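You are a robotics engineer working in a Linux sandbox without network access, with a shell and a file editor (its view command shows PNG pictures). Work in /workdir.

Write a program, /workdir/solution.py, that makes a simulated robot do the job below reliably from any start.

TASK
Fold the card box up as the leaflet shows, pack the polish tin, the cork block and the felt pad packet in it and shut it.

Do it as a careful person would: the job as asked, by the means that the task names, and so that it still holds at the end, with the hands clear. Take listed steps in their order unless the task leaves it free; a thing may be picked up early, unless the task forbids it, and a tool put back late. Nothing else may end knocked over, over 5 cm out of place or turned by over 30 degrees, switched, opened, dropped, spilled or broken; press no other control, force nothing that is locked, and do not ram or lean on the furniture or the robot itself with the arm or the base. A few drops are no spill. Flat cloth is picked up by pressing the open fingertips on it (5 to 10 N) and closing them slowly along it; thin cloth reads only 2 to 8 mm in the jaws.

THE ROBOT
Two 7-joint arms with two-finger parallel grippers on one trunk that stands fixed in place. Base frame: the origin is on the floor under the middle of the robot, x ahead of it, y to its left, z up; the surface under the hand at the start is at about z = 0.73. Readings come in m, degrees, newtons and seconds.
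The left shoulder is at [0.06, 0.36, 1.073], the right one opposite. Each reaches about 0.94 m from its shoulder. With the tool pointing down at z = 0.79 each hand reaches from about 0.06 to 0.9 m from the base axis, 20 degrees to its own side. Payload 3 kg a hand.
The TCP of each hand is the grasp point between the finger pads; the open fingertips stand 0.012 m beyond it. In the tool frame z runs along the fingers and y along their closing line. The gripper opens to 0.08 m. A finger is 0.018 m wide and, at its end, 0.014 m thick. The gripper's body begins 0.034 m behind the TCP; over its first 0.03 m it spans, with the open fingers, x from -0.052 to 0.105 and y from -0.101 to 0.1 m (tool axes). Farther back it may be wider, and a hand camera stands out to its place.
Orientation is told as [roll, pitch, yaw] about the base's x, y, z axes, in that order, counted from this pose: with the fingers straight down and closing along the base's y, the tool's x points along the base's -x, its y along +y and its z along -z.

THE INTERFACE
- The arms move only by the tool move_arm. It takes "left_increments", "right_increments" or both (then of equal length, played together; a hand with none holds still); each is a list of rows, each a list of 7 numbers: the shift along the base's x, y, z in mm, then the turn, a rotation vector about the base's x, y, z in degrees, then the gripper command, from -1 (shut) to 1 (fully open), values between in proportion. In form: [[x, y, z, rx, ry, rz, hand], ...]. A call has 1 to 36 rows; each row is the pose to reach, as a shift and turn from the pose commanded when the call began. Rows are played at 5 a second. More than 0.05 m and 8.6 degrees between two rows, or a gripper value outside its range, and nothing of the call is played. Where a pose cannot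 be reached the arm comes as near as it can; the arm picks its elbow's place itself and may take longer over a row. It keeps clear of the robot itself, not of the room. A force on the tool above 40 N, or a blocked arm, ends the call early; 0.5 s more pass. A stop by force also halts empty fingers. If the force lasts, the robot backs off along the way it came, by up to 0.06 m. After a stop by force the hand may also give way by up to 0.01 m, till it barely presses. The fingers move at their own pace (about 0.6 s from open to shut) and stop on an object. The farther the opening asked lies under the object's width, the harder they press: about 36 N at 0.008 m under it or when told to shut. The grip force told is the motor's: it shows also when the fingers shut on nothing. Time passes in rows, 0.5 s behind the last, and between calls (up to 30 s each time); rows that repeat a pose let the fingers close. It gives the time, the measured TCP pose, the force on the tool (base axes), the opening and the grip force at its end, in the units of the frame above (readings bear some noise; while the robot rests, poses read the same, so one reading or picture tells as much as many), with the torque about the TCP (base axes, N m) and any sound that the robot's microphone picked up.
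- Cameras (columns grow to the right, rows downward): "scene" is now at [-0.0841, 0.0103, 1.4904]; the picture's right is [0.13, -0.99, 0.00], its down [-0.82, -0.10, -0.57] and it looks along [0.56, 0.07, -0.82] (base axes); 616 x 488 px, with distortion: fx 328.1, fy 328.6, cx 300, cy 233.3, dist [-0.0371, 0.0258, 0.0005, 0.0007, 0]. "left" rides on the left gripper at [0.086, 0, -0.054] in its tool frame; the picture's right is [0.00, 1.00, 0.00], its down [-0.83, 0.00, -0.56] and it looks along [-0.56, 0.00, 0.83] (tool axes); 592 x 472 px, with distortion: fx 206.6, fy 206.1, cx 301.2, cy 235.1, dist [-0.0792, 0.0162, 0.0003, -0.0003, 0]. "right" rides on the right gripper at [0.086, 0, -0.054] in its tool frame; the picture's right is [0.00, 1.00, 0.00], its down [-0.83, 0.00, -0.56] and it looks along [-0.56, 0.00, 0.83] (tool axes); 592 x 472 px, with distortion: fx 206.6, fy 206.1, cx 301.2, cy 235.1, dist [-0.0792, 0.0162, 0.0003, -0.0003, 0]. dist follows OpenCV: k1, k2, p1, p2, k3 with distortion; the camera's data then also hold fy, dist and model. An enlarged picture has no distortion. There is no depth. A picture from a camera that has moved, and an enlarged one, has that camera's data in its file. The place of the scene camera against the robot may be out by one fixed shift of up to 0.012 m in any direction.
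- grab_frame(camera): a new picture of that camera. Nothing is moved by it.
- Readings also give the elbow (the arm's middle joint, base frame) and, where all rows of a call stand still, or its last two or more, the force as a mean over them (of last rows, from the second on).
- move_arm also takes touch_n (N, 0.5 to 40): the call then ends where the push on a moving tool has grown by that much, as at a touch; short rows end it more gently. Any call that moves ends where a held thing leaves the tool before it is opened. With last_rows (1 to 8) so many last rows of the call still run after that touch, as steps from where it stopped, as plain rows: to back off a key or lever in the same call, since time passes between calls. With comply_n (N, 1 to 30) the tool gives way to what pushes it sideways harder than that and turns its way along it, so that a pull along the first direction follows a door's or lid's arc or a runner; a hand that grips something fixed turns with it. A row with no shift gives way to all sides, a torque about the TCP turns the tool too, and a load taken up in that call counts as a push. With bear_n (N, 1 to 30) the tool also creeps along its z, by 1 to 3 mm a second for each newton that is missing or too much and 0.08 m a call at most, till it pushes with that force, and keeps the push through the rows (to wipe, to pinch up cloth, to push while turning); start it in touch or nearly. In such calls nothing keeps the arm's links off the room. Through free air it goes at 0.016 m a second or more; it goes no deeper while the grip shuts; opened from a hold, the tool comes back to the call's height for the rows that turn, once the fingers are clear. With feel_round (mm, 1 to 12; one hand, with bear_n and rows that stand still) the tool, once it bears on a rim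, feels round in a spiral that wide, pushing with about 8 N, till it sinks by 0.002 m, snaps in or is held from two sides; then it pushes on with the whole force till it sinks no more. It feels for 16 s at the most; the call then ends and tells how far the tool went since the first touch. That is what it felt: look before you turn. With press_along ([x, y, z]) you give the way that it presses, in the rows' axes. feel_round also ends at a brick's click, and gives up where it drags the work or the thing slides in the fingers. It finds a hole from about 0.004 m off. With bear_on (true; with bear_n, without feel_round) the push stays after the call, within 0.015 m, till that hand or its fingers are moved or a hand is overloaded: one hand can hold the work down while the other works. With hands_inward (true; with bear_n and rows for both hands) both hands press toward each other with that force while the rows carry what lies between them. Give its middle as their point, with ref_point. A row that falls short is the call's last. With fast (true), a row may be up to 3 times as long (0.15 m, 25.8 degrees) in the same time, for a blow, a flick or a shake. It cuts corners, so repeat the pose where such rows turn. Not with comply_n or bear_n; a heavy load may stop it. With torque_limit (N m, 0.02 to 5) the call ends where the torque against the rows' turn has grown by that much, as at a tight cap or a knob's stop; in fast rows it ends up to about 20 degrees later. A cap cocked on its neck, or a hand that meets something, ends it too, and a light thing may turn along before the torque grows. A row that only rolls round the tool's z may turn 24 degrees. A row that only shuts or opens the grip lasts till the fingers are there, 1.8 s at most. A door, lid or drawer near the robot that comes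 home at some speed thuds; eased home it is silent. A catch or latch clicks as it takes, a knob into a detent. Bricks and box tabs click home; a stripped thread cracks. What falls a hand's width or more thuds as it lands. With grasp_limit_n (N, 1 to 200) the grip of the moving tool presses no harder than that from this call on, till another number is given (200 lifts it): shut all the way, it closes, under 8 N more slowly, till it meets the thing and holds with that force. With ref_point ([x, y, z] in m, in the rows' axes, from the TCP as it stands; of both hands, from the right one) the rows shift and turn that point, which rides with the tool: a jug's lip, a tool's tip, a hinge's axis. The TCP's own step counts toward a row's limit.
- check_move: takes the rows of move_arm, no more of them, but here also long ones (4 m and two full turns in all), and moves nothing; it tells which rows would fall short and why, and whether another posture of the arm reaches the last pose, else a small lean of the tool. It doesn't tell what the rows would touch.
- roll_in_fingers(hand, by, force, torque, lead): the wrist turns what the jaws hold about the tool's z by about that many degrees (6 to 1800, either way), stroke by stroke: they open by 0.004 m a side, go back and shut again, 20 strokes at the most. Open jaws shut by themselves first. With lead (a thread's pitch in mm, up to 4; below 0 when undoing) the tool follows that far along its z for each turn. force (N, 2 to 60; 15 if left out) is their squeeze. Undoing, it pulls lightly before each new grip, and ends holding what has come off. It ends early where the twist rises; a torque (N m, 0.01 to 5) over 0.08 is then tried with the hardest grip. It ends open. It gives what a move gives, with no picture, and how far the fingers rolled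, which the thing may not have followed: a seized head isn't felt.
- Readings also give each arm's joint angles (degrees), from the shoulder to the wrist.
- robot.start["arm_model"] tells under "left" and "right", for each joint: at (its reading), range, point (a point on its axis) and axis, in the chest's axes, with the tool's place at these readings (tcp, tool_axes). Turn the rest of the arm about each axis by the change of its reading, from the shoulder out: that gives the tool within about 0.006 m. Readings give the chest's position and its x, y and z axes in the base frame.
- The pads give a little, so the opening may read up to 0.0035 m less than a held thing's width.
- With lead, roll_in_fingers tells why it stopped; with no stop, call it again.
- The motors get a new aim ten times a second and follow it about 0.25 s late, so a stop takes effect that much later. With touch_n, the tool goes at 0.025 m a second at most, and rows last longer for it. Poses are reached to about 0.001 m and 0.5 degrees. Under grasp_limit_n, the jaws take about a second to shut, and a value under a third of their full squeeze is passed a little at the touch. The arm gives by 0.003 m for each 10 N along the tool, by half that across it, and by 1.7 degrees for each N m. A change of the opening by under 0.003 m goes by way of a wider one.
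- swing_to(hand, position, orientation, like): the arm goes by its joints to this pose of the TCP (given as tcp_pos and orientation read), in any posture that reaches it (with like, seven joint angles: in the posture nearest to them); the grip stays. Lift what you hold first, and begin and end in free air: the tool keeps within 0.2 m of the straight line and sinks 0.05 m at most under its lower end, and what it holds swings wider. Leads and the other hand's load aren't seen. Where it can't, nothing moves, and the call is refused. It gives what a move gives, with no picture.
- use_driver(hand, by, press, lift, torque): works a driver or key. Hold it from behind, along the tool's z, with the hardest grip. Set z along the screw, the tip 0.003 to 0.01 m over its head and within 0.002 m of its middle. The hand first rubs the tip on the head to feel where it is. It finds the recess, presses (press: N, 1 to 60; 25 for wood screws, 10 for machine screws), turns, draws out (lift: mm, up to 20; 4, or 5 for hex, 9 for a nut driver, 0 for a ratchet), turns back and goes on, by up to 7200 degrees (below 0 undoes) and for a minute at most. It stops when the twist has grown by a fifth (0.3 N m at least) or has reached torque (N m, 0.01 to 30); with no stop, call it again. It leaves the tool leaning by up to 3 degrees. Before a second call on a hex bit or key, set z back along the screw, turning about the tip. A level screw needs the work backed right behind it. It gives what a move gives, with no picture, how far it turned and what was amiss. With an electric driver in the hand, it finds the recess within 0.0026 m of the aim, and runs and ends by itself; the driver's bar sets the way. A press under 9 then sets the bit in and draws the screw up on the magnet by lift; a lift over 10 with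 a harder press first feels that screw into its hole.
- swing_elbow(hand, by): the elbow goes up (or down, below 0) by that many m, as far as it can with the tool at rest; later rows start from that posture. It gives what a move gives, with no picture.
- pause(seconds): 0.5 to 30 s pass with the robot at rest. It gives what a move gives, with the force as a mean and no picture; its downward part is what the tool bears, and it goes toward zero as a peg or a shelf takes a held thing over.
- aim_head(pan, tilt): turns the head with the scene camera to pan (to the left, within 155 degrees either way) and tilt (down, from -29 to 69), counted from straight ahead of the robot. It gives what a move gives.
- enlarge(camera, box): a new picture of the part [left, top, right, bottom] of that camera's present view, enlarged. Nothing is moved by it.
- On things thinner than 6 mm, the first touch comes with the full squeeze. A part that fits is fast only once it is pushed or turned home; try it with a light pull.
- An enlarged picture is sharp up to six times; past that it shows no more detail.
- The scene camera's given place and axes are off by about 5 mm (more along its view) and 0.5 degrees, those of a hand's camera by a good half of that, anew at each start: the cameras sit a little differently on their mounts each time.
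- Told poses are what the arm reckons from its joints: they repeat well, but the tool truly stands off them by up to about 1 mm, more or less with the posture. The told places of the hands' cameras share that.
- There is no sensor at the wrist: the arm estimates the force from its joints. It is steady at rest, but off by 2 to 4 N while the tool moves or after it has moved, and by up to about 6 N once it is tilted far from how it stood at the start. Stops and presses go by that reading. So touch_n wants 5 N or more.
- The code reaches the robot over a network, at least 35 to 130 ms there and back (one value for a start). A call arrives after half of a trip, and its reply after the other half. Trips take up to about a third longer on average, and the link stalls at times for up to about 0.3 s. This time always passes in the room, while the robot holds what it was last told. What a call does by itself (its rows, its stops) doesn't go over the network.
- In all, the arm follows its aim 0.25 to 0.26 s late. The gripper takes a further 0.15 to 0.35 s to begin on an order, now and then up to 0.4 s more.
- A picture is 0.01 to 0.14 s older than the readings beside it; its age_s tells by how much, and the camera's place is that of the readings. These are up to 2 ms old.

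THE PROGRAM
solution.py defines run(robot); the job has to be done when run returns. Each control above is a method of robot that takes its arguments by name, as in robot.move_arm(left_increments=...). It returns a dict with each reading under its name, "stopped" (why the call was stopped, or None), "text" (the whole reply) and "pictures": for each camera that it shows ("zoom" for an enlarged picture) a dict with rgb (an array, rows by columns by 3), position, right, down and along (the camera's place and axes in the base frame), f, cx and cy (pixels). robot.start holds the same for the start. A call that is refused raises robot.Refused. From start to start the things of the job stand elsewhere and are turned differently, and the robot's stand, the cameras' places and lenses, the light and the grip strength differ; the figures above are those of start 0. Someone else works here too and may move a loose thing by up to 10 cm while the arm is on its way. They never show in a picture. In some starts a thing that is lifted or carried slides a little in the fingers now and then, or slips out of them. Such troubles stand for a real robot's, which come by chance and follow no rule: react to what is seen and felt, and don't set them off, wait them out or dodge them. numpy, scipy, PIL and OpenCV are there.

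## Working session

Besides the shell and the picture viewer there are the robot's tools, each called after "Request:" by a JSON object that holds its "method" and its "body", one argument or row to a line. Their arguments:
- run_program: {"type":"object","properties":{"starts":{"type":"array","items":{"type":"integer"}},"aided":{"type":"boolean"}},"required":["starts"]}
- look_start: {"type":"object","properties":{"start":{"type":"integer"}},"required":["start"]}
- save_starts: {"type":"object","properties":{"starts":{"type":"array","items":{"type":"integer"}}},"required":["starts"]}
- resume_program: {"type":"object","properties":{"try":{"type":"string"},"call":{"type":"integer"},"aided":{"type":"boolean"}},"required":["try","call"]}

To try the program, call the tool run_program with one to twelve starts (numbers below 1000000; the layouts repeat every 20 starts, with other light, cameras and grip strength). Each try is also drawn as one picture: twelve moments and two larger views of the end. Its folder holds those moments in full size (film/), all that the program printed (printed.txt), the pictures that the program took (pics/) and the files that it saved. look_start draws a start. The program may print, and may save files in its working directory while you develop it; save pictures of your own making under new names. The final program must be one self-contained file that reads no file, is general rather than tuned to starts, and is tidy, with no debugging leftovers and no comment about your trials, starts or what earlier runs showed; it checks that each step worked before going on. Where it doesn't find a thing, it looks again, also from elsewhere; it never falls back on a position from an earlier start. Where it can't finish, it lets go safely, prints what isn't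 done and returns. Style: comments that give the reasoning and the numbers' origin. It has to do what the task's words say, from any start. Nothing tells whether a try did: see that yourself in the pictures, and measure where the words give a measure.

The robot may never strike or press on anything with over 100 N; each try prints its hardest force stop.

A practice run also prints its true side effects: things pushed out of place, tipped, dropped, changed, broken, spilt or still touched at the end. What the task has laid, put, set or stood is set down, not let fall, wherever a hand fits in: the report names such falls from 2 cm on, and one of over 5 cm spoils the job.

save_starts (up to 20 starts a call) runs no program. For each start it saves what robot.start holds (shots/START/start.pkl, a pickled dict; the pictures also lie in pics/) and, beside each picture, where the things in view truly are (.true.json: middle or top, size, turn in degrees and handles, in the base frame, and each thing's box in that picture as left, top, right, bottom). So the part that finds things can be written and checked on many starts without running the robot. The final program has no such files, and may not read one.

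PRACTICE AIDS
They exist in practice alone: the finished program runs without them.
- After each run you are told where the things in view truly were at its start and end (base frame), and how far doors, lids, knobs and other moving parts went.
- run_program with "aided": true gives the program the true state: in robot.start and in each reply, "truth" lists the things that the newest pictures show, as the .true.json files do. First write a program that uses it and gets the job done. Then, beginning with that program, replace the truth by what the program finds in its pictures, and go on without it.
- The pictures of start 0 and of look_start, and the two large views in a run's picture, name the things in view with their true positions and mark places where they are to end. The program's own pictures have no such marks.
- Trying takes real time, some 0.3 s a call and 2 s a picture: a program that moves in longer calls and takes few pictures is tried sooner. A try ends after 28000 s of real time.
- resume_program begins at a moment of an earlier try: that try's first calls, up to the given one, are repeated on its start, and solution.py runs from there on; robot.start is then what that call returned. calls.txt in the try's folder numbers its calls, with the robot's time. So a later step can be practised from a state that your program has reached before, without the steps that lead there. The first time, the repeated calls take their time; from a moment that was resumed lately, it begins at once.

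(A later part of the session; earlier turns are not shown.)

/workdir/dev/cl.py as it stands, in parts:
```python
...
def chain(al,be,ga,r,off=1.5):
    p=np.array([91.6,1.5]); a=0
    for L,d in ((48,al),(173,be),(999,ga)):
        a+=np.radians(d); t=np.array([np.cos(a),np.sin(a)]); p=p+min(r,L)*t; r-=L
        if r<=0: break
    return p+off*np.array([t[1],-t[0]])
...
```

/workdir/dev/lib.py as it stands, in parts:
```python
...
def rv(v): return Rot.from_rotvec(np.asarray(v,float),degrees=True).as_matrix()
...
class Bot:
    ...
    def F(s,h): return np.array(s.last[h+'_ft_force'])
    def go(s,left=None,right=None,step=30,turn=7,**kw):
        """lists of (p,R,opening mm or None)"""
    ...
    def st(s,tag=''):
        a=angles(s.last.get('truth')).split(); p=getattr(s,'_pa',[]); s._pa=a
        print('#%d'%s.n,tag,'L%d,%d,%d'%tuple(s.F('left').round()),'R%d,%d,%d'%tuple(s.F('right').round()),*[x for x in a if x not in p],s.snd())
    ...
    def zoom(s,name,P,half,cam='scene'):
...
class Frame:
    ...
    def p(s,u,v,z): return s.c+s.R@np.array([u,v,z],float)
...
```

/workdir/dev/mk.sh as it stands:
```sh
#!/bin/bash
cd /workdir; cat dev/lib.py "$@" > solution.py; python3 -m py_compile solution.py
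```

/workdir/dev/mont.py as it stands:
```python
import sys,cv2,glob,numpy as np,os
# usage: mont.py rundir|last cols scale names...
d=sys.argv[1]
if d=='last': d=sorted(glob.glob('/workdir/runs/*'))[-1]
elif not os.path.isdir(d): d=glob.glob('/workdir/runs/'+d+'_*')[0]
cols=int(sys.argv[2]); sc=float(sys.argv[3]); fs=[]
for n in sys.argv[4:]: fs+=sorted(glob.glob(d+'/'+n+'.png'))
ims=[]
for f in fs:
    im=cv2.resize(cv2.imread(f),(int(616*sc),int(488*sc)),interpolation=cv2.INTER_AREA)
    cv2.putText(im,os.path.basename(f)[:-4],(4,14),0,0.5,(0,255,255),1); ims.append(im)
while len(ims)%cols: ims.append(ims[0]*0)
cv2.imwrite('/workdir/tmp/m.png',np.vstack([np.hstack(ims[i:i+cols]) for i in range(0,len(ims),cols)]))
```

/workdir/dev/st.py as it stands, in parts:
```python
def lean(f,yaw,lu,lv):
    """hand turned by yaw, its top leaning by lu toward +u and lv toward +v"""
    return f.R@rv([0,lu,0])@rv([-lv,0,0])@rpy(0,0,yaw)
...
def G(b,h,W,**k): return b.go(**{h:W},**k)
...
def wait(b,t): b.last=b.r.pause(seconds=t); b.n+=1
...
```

Request:
{"method": "resume_program", "body": {
  "try": "029_start18",
  "call": 131,
  "aided": true
}}

```text
start 18: the program ran to its end; ended at 376 s after 68 calls; force stops 1, the hardest at 43 N; side effects: care box roll is still touched; care box lid is still touched; care box flap is still touched; picture: runs/030_start18/film.png
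truly, at the start (base frame, m): card box middle [0.617, -0.029, 0.731], turned 1.0 degrees; polish tin middle [0.541, -0.353, 0.74], turned 129.0 degrees; card box inside top [0.617, -0.027, 0.733], turned 1.0 degrees; cork block middle [0.659, -0.32, 0.739], turned 30.0 degrees; felt pad packet middle [0.55, 0.424, 0.74], turned 58.0 degrees; card box lid middle [0.612, 0.198, 0.731], turned to 0.0 degrees (shut 90.0, open 0.0); card box right lid wing middle [0.713, 0.203, 0.731], turned to 0.0 degrees (shut 90.0, open 0.0); card box left lid wing middle [0.511, 0.199, 0.731], turned to 0.0 degrees (shut 90.0, open 0.0); card box back wall middle [0.615, 0.087, 0.731], turned to -0.0 degrees (shut 90.0, open 0.0); card box lid flap middle [0.61, 0.303, 0.731], turned to 0.0 degrees (shut 90.0, open 0.0); card box right back ear middle [0.725, 0.089, 0.731], turned to 0.0 degrees (shut 90.0, open 0.0); card box left back ear middle [0.504, 0.084, 0.731], turned to 0.0 degrees (shut 90.0, open 0.0); card box inner wall middle [0.621, -0.199, 0.731], turned to 0.0 degrees (shut 90.0, open 0.0); leaflet middle [0.875, 0.05, 0.863], turned -80.0 degrees; card box wall top middle [0.62, -0.172, 0.731], turned to -0.0 degrees (shut 90.0, open 0.0); card box front wall middle [0.62, -0.144, 0.731], turned to -0.0 degrees (shut 90.0, open 0.0)
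truly, at the end (base frame, m): card box middle [0.524, 0.0, 0.731], turned 2.0 degrees; polish tin middle [0.541, -0.353, 0.74], turned 129.0 degrees; card box inside top [0.524, 0.002, 0.733], turned 2.0 degrees; cork block middle [0.659, -0.32, 0.739], turned 30.0 degrees; felt pad packet middle [0.553, 0.422, 0.74], turned 63.0 degrees; card box wall top middle [0.526, -0.088, 0.779], turned to 93.5 degrees (shut 90.0, open 0.0); card box lid flap middle [0.526, -0.077, 0.827], turned to 85.3 degrees (shut 90.0, open 0.0); card box front wall middle [0.527, -0.091, 0.756], turned to 89.6 degrees (shut 90.0, open 0.0); card box inner wall middle [0.526, -0.084, 0.755], turned to 85.7 degrees (shut 90.0, open 0.0); card box lid middle [0.524, 0.011, 0.812], turned to 67.4 degrees (shut 90.0, open 0.0); card box left lid wing middle [0.445, -0.001, 0.796], turned to 98.4 degrees (shut 90.0, open 0.0); card box right lid wing middle [0.603, 0.004, 0.796], turned to 98.6 degrees (shut 90.0, open 0.0); card box left side middle [0.438, -0.002, 0.756], turned to 90.3 degrees (shut 90.0, open 0.0); card box right side middle [0.611, 0.003, 0.756], turned to 89.9 degrees (shut 90.0, open 0.0); card box back wall middle [0.522, 0.092, 0.756], turned to 90.5 degrees (shut 90.0, open 0.0); card box left back ear middle [0.462, 0.087, 0.755], turned to 90.0 degrees (shut 90.0, open 0.0)
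truly, parts that move: card box lid turns from 90 (shut) to 0 (open) degrees: 0 at the start, -1.3 to 67.4 on the way, 67.4 at the end; card box right lid wing turns from 90 (shut) to 0 (open) degrees: 0 at the start, 0 to 169.9 on the way, 98.6 at the end; card box left lid wing turns from 90 (shut) to 0 (open) degrees: 0 at the start, 0 to 169.6 on the way, 98.4 at the end; card box back wall turns from 90 (shut) to 0 (open) degrees: -0 at the start, -0.2 to 90.5 on the way, 90.5 at the end; card box lid flap turns from 90 (shut) to 0 (open) degrees: 0 at the start, -1.2 to 149.8 on the way, 85.3 at the end; card box right back ear turns from 90 (shut) to 0 (open) degrees: 0 at the start, 0 to 85.2 on the way, 84.7 at the end; card box left back ear turns from 90 (shut) to 0 (open) degrees: 0 at the start, 0 to 90 on the way, 90 at the end; card box inner wall turns from 90 (shut) to 0 (open) degrees: 0 at the start, 0 to 90.9 on the way, 85.7 at the end
#3 down L-1,0,3 R0,0,3 box 522,11,768 y2 t23 Rs=90 Ls=90 Rbe=85 Lbe=86 wt=92 iw=87 bw=24 
#4 press L-1,0,3 R-4,-4,18 523,11,768 t24 
#7 hold L0,0,3 R-6,-2,26 
#12 edge -2.7 F 11.1 pen 3.7 z 1.5 L11,1,1 R-6,-2,26 Rw=2 
#13 lift L9,3,0 R-6,-2,25 524,12,768 Rw=32 
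#15 rel L-1,1,3 R-6,-4,26 Rw=12 
#16 top L4,0,-2 R-6,-3,26 Rw=51 
#18 peak L-1,-1,8 R-5,-2,25 Rw=169 
#19 held L0,-1,7 R-5,-3,25 Rw=170 
#20 rel L0,1,1 R-4,-2,24 Rw=99 
#23 hold L0,1,2 R2,1,25 
#27 edge -1.2 F 10.3 pen 3.8 z -0.3 L-10,1,3 R3,1,25 
#28 lift L-10,4,0 R4,0,25 523,12,768 Lw=28 
#30 rel L-1,0,2 R4,0,25 Lw=10 
#31 top L-3,1,-2 R4,0,25 Lw=47 
#33 peak L3,-1,8 R4,0,25 Lw=169 
#34 held L2,-1,7 R4,0,25 Lw=170 
#35 rel L0,1,2 R4,0,25 Lw=98 
#41 edge 0.3 F 14.9 pen 5.3 z 1.2 L-1,15,2 R-1,-2,27 fl=1 
#42 lift L-2,16,5 R-1,-5,27 523,11,768 fl=32 
#44 rel L0,1,2 R-1,-5,28 fl=12 
#45 top L0,4,-1 R-1,-4,27 fl=51 
#47 flap L1,2,4 R-1,-4,27 fl=150 
#49 rel L0,1,2 R0,-5,27 fl=86 
#51 done L0,0,1 R0,0,2 522,2,731 t0 Lfe=90 fw=89 
[-0.8, 4.3, -4.5, 146.5, 0.5, 29.1, -94.2] [-2.0, 9.5, 23.9, 137.7, 29.9, 30.3, -96.1]
#55 holdfront L0,0,0 R-1,0,20 Lbe=86 bw=23 
#58 120 L-1,2,2 R1,0,18 523,2,734 t2 fw=90 bw=90 lid=28 Rw=99 Lw=98 fl=87 
#59 130 L0,1,3 R1,0,18 523,2,732 t0 fw=89 lid=39 
#62 136 L0,1,3 R1,0,18 lid=45 
#63 145 L0,1,3 R1,0,18 lid=54 
#64 153 L-1,1,2 R1,0,18 lid=62 fl=86 
#65 158 L0,1,3 R2,1,18 lid=67 
#66 162 L-8,10,20 R3,0,16 523,2,731 
#68 STOP stopped in row 2 (left hand): the force on the tool passed its limit at 43 N (the readings are from after the stop); the commanded L-1,2,5 R2,-4,5 524,0,731 fw=90 wt=94 iw=86 fl=85 
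stop
```

```bash
cd /workdir && python3 dev/mont.py last 2 1 c130 c162 'film/11*' 'film/10*'
```

```text
(no output)
```

View /workdir/tmp/m.png

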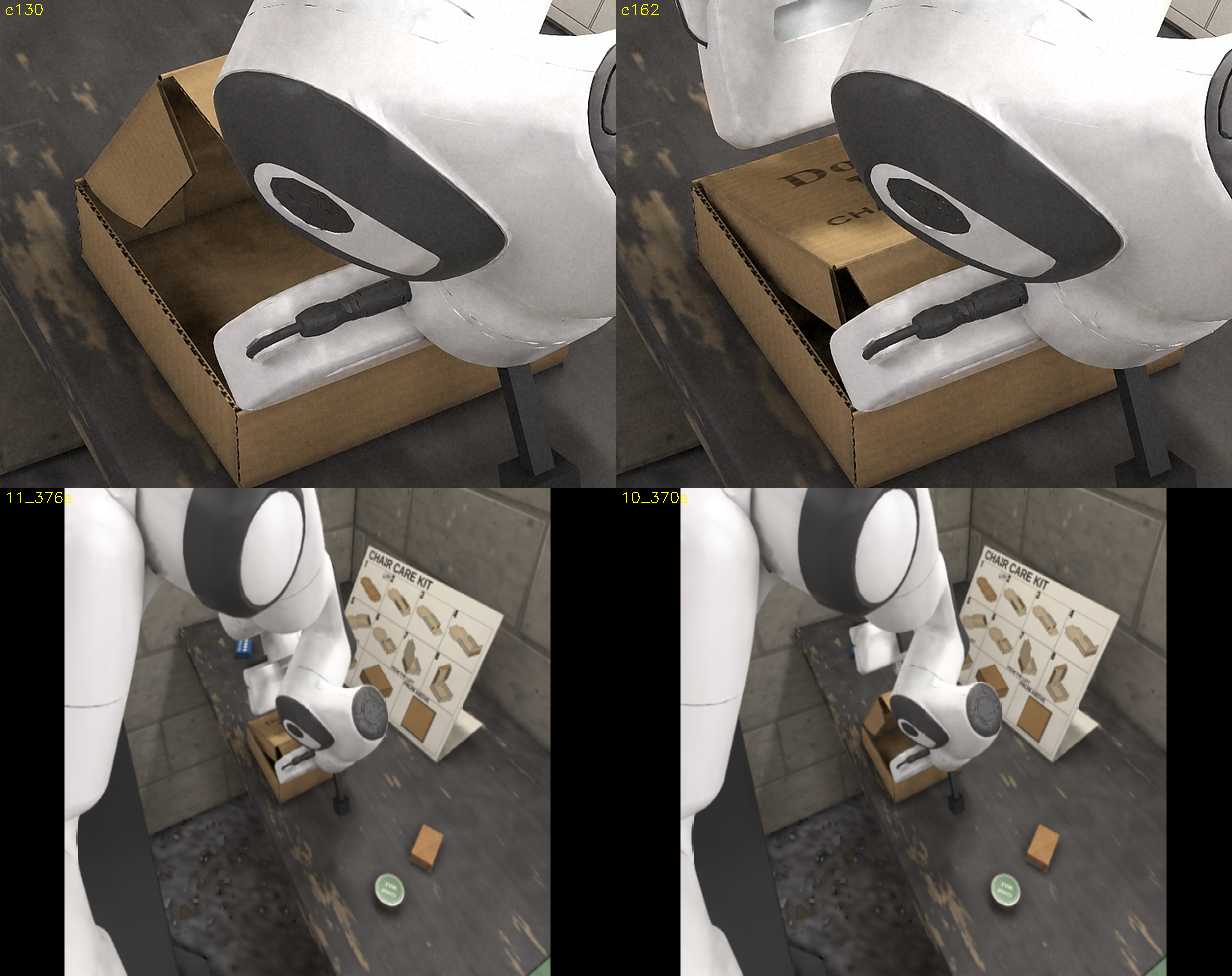

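```bash
cd /workdir
cat > dev/e7.py <<'E'
def run(robot):
    b=Bot(robot); b.g={'left':-1,'right':-1}; f=Frame((523,2),2); h='left'
    def t(th,r=140,lam=36):
        R=lean(f,-90,0,lam); n=f.R@rv([th,0,0])@[0,0,1]; return (f.p(0,*chain(90,th-90,0,48+r))-R@[0,0,12.3]-n*9*abs(R[:,0]@n),R,0)
    R=lean(f,90,0,-38)
    def c(v,z): return (f.p(0,v,z)-R@[-9,0,12.3],R,0)
    G(b,'right',[c(-74,68),c(-105,80),c(-105,88)],step=10); b.st('off')
    G(b,h,[t(157),t(160)],step=8); b.st(160)
    G(b,'right',[c(-88,88),c(-73,88)],step=5); b.st('tuck')
    b.go(left=[t(163),t(166),t(169)],right=[c(-74,80),c(-75,72),c(-76,66)],step=5); b.st(169)
    G(b,'right',[c(-85,68),c(-150,100)],step=10); b.st('free')
    for th in (173,176,178,180,182,184):
        G(b,h,[t(th)],step=5); b.st(th)
        if b.F(h)[2]>15: break
    b.zoom('c180',f.p(0,0,50),150); print(b.last['text'][-300:])
    wait(b,5); b.st('held'); p,R=b.cmd[h]; G(b,h,[(p+[0,0,20],R,0)],step=3); b.st('up'); G(b,h,[(p+f.R@[0,100,150],R,0)]); wait(b,3); b.zoom('cend',f.p(0,0,50),150); b.last['truth']=b.truth; b.st('end')
E
dev/mk.sh dev/st.py dev/cl.py dev/e7.py; sed -n '193,198p' runs/030_start18/calls.txt
```

```text
193 371.1 s move_arm
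194 372.4 s move_arm
195 373.4 s move_arm
196 374.3 s move_arm
197 375.3 s move_arm
198 375.3 s enlarge
```

Request:
{"method": "resume_program", "body": {
  "try": "030_start18",
  "call": 195,
  "aided": true
}}

```text
start 18: the program ran to its end; ended at 400 s after 18 calls; force stops 0; side effects: none; picture: runs/031_start18/film.png
truly, at the start (base frame, m): card box middle [0.617, -0.029, 0.731], turned 1.0 degrees; polish tin middle [0.541, -0.353, 0.74], turned 129.0 degrees; card box inside top [0.617, -0.027, 0.733], turned 1.0 degrees; cork block middle [0.659, -0.32, 0.739], turned 30.0 degrees; felt pad packet middle [0.55, 0.424, 0.74], turned 58.0 degrees; card box lid middle [0.612, 0.198, 0.731], turned to 0.0 degrees (shut 90.0, open 0.0); card box right lid wing middle [0.713, 0.203, 0.731], turned to 0.0 degrees (shut 90.0, open 0.0); card box left lid wing middle [0.511, 0.199, 0.731], turned to 0.0 degrees (shut 90.0, open 0.0); card box back wall middle [0.615, 0.087, 0.731], turned to -0.0 degrees (shut 90.0, open 0.0); card box lid flap middle [0.61, 0.303, 0.731], turned to 0.0 degrees (shut 90.0, open 0.0); card box right back ear middle [0.725, 0.089, 0.731], turned to 0.0 degrees (shut 90.0, open 0.0); card box left back ear middle [0.504, 0.084, 0.731], turned to 0.0 degrees (shut 90.0, open 0.0); card box inner wall middle [0.621, -0.199, 0.731], turned to 0.0 degrees (shut 90.0, open 0.0); leaflet middle [0.875, 0.05, 0.863], turned -80.0 degrees; card box wall top middle [0.62, -0.172, 0.731], turned to -0.0 degrees (shut 90.0, open 0.0); card box front wall middle [0.62, -0.144, 0.731], turned to -0.0 degrees (shut 90.0, open 0.0)
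truly, at the end (base frame, m): card box middle [0.524, 0.002, 0.731], turned 2.0 degrees; polish tin middle [0.541, -0.353, 0.74], turned 129.0 degrees; cork block middle [0.659, -0.32, 0.739], turned 30.0 degrees; felt pad packet middle [0.553, 0.422, 0.74], turned 63.0 degrees; card box wall top middle [0.527, -0.087, 0.779], turned to 92.3 degrees (shut 90.0, open 0.0); card box front wall middle [0.527, -0.09, 0.756], turned to 89.4 degrees (shut 90.0, open 0.0); card box lid flap middle [0.526, -0.079, 0.762], turned to 87.5 degrees (shut 90.0, open 0.0); card box inner wall middle [0.527, -0.083, 0.756], turned to 86.8 degrees (shut 90.0, open 0.0); card box left front ear middle [0.47, -0.089, 0.755], turned to 89.6 degrees (shut 90.0, open 0.0); card box lid middle [0.523, 0.009, 0.78], turned to 92.1 degrees (shut 90.0, open 0.0); card box back wall middle [0.52, 0.094, 0.756], turned to 87.4 degrees (shut 90.0, open 0.0); card box left back ear middle [0.461, 0.088, 0.755], turned to 89.4 degrees (shut 90.0, open 0.0); card box left lid wing middle [0.444, 0.002, 0.762], turned to 98.4 degrees (shut 90.0, open 0.0); card box right lid wing middle [0.603, 0.008, 0.762], turned to 98.6 degrees (shut 90.0, open 0.0); card box left side middle [0.437, -0.002, 0.756], turned to 90.3 degrees (shut 90.0, open 0.0); card box right side middle [0.61, 0.005, 0.756], turned to 89.9 degrees (shut 90.0, open 0.0)
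truly, parts that move: card box lid turns from 90 (shut) to 0 (open) degrees: 0 at the start, -0.5 to 92.8 on the way, 92.1 at the end; card box right lid wing turns from 90 (shut) to 0 (open) degrees: 0 at the start, 0 to 169.9 on the way, 98.6 at the end; card box left lid wing turns from 90 (shut) to 0 (open) degrees: 0 at the start, 0 to 169.6 on the way, 98.4 at the end; card box back wall turns from 90 (shut) to 0 (open) degrees: -0 at the start, -0 to 90.5 on the way, 87.4 at the end; card box lid flap turns from 90 (shut) to 0 (open) degrees: 0 at the start, -1.1 to 149.8 on the way, 87.5 at the end; card box right back ear turns from 90 (shut) to 0 (open) degrees: 0 at the start, 0 to 90 on the way, 89.4 at the end; card box left back ear turns from 90 (shut) to 0 (open) degrees: 0 at the start, 0 to 90 on the way, 89.4 at the end; card box inner wall turns from 90 (shut) to 0 (open) degrees: 0 at the start, 0 to 87 on the way, 86.8 at the end
#1 off L-1,0,2 R2,2,2 box 523,1,731 y2 t0 Rs=90 Ls=90 Rbe=90 Lbe=90 fw=89 wt=92 iw=87 bw=90 lid=62 Rw=99 Lw=98 fl=86 
#2 160 L-1,1,2 R1,1,2 524,0,731 lid=69 
#3 tuck L-1,2,2 R2,-2,3 fl=112 
#4 169 L0,1,2 R1,1,6 523,3,731 lid=79 fl=111 
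#5 free L0,1,1 R2,2,2 524,2,731 fl=95 
#6 173 L-1,1,1 R2,2,2 523,2,731 lid=83 
#7 176 L-1,1,2 R1,2,2 524,1,731 lid=86 fl=94 
#8 178 L-1,1,1 R2,2,3 lid=88 fl=92 
#9 180 L0,0,3 R2,1,3 lid=91 fl=89 
#10 182 L0,0,8 R2,1,3 lid=93 fl=88 
#11 184 L-2,1,14 R2,1,3 
ight_grasp_force: 27.7
right_joint angles: [2.4, 20.6, 14.0, 134.3, 65.8, 35.4, -135.3]
right_elbow: [0.245, -0.3319, 1.3411]
left joints allow a turn about the tool's z of: [190.0, -240.0]
chest position: [-0.0002, -0.0, 1.0731]
chest axes: [[1.0, 0.0, 0.0002], [0.0, 1.0, 0.0], [-0.0002, 0.0, 1.0]]
#14 held L-1,0,13 R2,1,3 524,2,731 bw=89 
#15 up L-1,0,0 R2,1,4 Rbe=89 Lbe=89 bw=87 lid=92 
#18 end L0,0,3 R1,0,2 Lfe=90
```

```bash
cd /workdir
python3 dev/mont.py last 2 1 c180 cend
```

```text
(no output)
```

View /workdir/tmp/m.png

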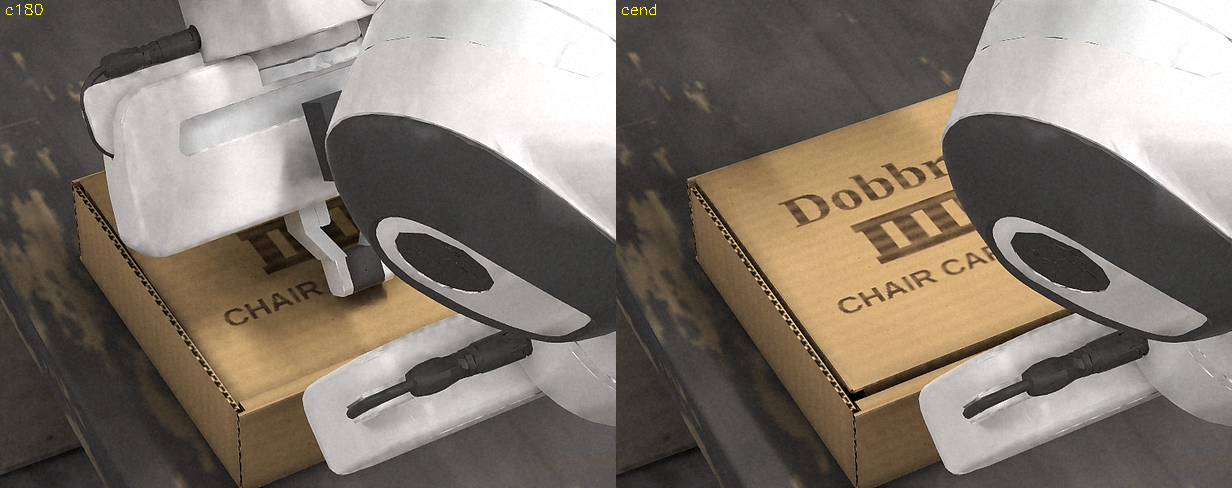

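```bash
cd /workdir
python3 - <<'E'
import pickle,json,numpy as np
np.set_printoptions(precision=0,suppress=True,linewidth=220)
for i in range(20):
    d=pickle.load(open(f'shots/{i}/start.pkl','rb')); T={}
    for c in ['scene','left','right']:
        for t in json.load(open(f'shots/{i}/pics/000_{c}.true.json'))['things']: T[t['name']]=t
    g=lambda n:(np.array(T[n]['centre'][:2])*1000,T[n]['yaw']) if n in T else None
    print(i,np.array(d['chest position'])*1000,np.array(d['left_tcp_pos'])*1000,np.array(d['right_tcp_pos'])*1000,'box',*g('card box'),'leaf',*(g('leaflet') or ''),'pk',*(g('felt pad packet') or ''),'ck',*(g('cork block')or ''),'tin',(g('polish tin') or [0])[0], T['card box']['foot_top_z'][0])
print(d.keys()); print({k:(v if k!='rgb' else v.shape) for k,v in d['pictures']['left'].items()})
E
```

```text
0 [   0.   -0. 1073.] [ 590.  161. 1001.] [ 591. -271. 1046.] box [466. -38.] -1.0 leaf [818. 144.] -107.0 pk [453. 500.] 62.0 ck [ 368. -333.] 13.0 tin [ 607. -302.] 0.73
1 [  -0.    0. 1073.] [ 484.  321. 1022.] [ 630. -188. 1013.] box [619. 207.] 172.0 leaf pk [587. 492.] 114.0 ck [ 659. -213.] 84.0 tin [ 764. -220.] 0.73
2 [   0.    0. 1073.] [566. 312. 976.] [ 570. -210. 1023.] box [624.  66.] 12.0 leaf pk [622. 607.] 67.0 ck [ 675. -195.] 176.0 tin [ 788. -149.] 0.73
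3 [   0.    0. 1073.] [567. 294. 999.] [ 499. -153. 1026.] box [663. 166.] 136.0 leaf pk [696. 508.] 81.0 ck [691. -82.] -74.0 tin [ 759. -364.] 0.73
4 [  -0.    0. 1073.] [ 479.   77. 1049.] [ 471. -359.  987.] box [ 484. -104.] 14.0 leaf pk [428. 382.] 178.0 ck [ 416. -376.] -132.0 tin [ 305. -280.] 0.73
5 [   0.   -0. 1073.] [ 619.  118. 1042.] [ 584. -333. 1034.] box [418. -78.] 10.0 leaf [769.  60.] -86.0 pk [550. 378.] 74.0 ck [ 675. -256.] -119.0 tin [ 473. -332.] 0.73
6 [   0.   -0. 1073.] [641. 251. 998.] [ 541. -310. 1013.] box [549.  36.] -175.0 leaf [823.  77.] -70.0 pk [419. 342.] -155.0 ck [ 441. -440.] -145.0 tin [ 398. -281.] 0.73
7 [  -0.    0. 1073.] [ 574.  125. 1057.] [ 568. -344. 1038.] box [607. -49.] 12.0 leaf pk [653. 343.] -75.0 ck [ 620. -426.] 32.0 tin [ 553. -336.] 0.73
8 [   0.   -0. 1073.] [589. 200. 995.] [ 587. -372. 1066.] box [583. -83.] -11.0 leaf [860. 164.] -73.0 pk [630. 411.] -66.0 ck [ 392. -180.] 84.0 tin [ 458. -388.] 0.73
9 [   0.    0. 1073.] [ 625.  215. 1026.] [ 528. -206. 1012.] box [615.  16.] -3.0 leaf pk [489. 360.] 45.0 ck [ 689. -266.] -52.0 tin [ 522. -345.] 0.73
10 [  -0.    0. 1073.] [649. 195. 997.] [ 523. -308. 1029.] box [ 698. -103.] 28.0 leaf pk [642. 358.] -94.0 ck [ 519. -258.] 85.0 tin [ 643. -447.] 0.73
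11 [   0.   -0. 1073.] [ 526.  104. 1049.] [ 490. -374. 1063.] box [ 567. -139.] -10.0 leaf pk [510. 328.] 123.0 ck [ 409. -342.] 37.0 tin [ 474. -445.] 0.73
12 [   0.   -0. 1073.] [ 490.  238. 1014.] [ 533. -260. 1000.] box [444.  16.] -28.0 leaf pk [538. 483.] -113.0 ck [ 362. -335.] -143.0 tin [ 578. -310.] 0.73
13 [   0.    0. 1073.] [ 542.  367. 1061.] [ 479.  -77. 1060.] box [551. 177.] -46.0 leaf pk [574. 555.] -102.0 ck [ 620. -238.] -67.0 tin [ 500. -187.] 0.73
14 [   0.    0. 1073.] [ 576.   43. 1051.] [ 560. -406.  966.] box [585. -96.] 18.0 leaf pk [622. 309.] 10.0 ck [ 601. -500.] 160.0 tin [ 547. -355.] 0.73
15 [  -0.   -0. 1073.] [524. 220. 987.] [ 513. -205.  982.] box [655. -27.] -2.0 leaf pk [797. 466.] -39.0 ck [ 659. -299.] -94.0 tin [ 492. -199.] 0.73
16 [  -0.    0. 1073.] [ 407.   50. 1064.] [ 538. -359. 1049.] box [ 634. -103.] 35.0 leaf pk [676. 331.] 121.0 ck [ 742. -363.] -115.0 tin [ 512. -365.] 0.73
17 [  -0.   -0. 1073.] [531. 102. 986.] [ 560. -343.  967.] box [530. -98.] 20.0 leaf pk [566. 355.] 58.0 ck [ 584. -385.] 122.0 tin [ 411. -440.] 0.73
18 [  -0.   -0. 1073.] [ 613.  189. 1035.] [ 595. -365. 1043.] box [617. -29.] 1.0 leaf [875.  50.] -80.0 pk [550. 424.] 58.0 ck [ 659. -320.] 30.0 tin [ 541. -353.] 0.73
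19 [  -0.   -0. 1073.] [ 471.  259. 1028.] [ 546. -247.  983.] box [491.  88.] 11.0 leaf pk [666. 395.] -17.0 ck [ 423. -269.] 8.0 tin [ 547. -174.] 0.73
dict_keys(['stopped', 'text', 'clock', 'left_tcp_pos', 'left_orientation', 'left_ft_force', 'left_torque', 'left_grip_width', 'left_grasp_force', 'left_joint angles', 'left_elbow', 'right_tcp_pos', 'right_orientation', 'right_ft_force', 'right_torque', 'right_grip_width', 'right_grasp_force', 'right_joint angles', 'right_elbow', 'chest position', 'chest axes', 'pictures', 'arm_model'])
{'position': array([0., 0., 1.]), 'right': array([ 0.,  1., -0.]), 'down': array([1., 0., 1.]), 'along': array([ 1., -0., -1.]), 'f': 206.6, 'cx': 301.2, 'cy': 235.1, 'fy': 206.1, 'dist': array([-0.,  0.,  0., -0.,  0.]), 'model': 'radial', 'age_s': 0.032, 'rgb': (472, 592, 3)}
```

View /workdir/tmp/rect.png

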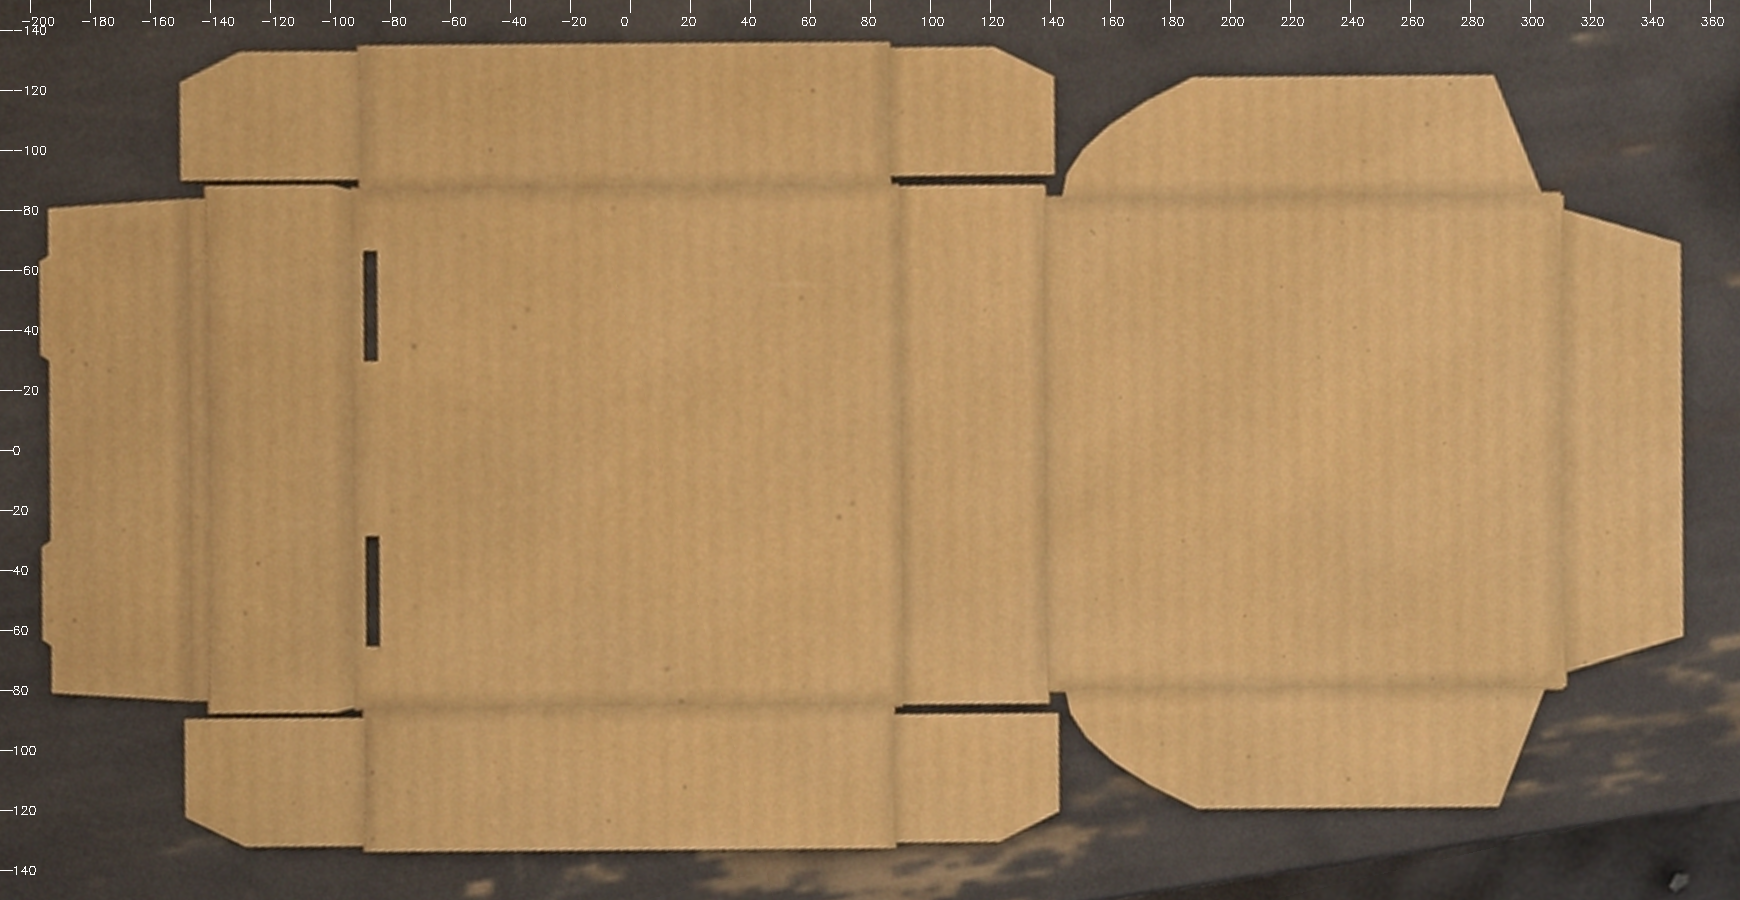

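View /workdir/shots/8/pics/000_right.png

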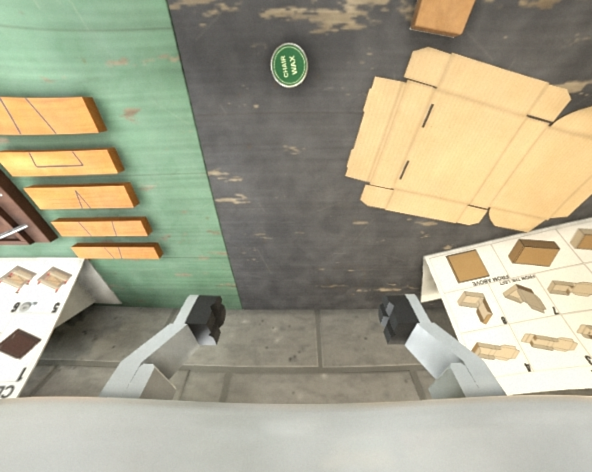

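```bash
cd /workdir; ls dev tmp runs | head -150
```

```text
dev:
bk.py
caps.py
cl.py
dry.py
e1.py
e2.py
e3.py
e4.py
e5.py
e6.py
e7.py
fw.py
kin.py
lib.py
mk.sh
mont.py
sim.py
st.py

runs:
002_start1
003_start8
004_start8
005_start8
006_start8
007_start8
008_start8
009_start8
010_start18
011_start18
012_start18
013_start18
014_start18
015_start18
016_start18
017_start18
018_start18
019_start18
020_start18
021_start18
022_start18
023_start18
024_start18
025_start18
026_start18
027_start18
028_start18
029_start18
030_start18
031_start18

tmp:
bl.png
geo.py
k1.py
lf.png
m.png
m0.png
m12.png
m18.png
m6.png
rect.png
rect.py
rect_raw.png
s1.py
s2.py
top.py
top2.py
```

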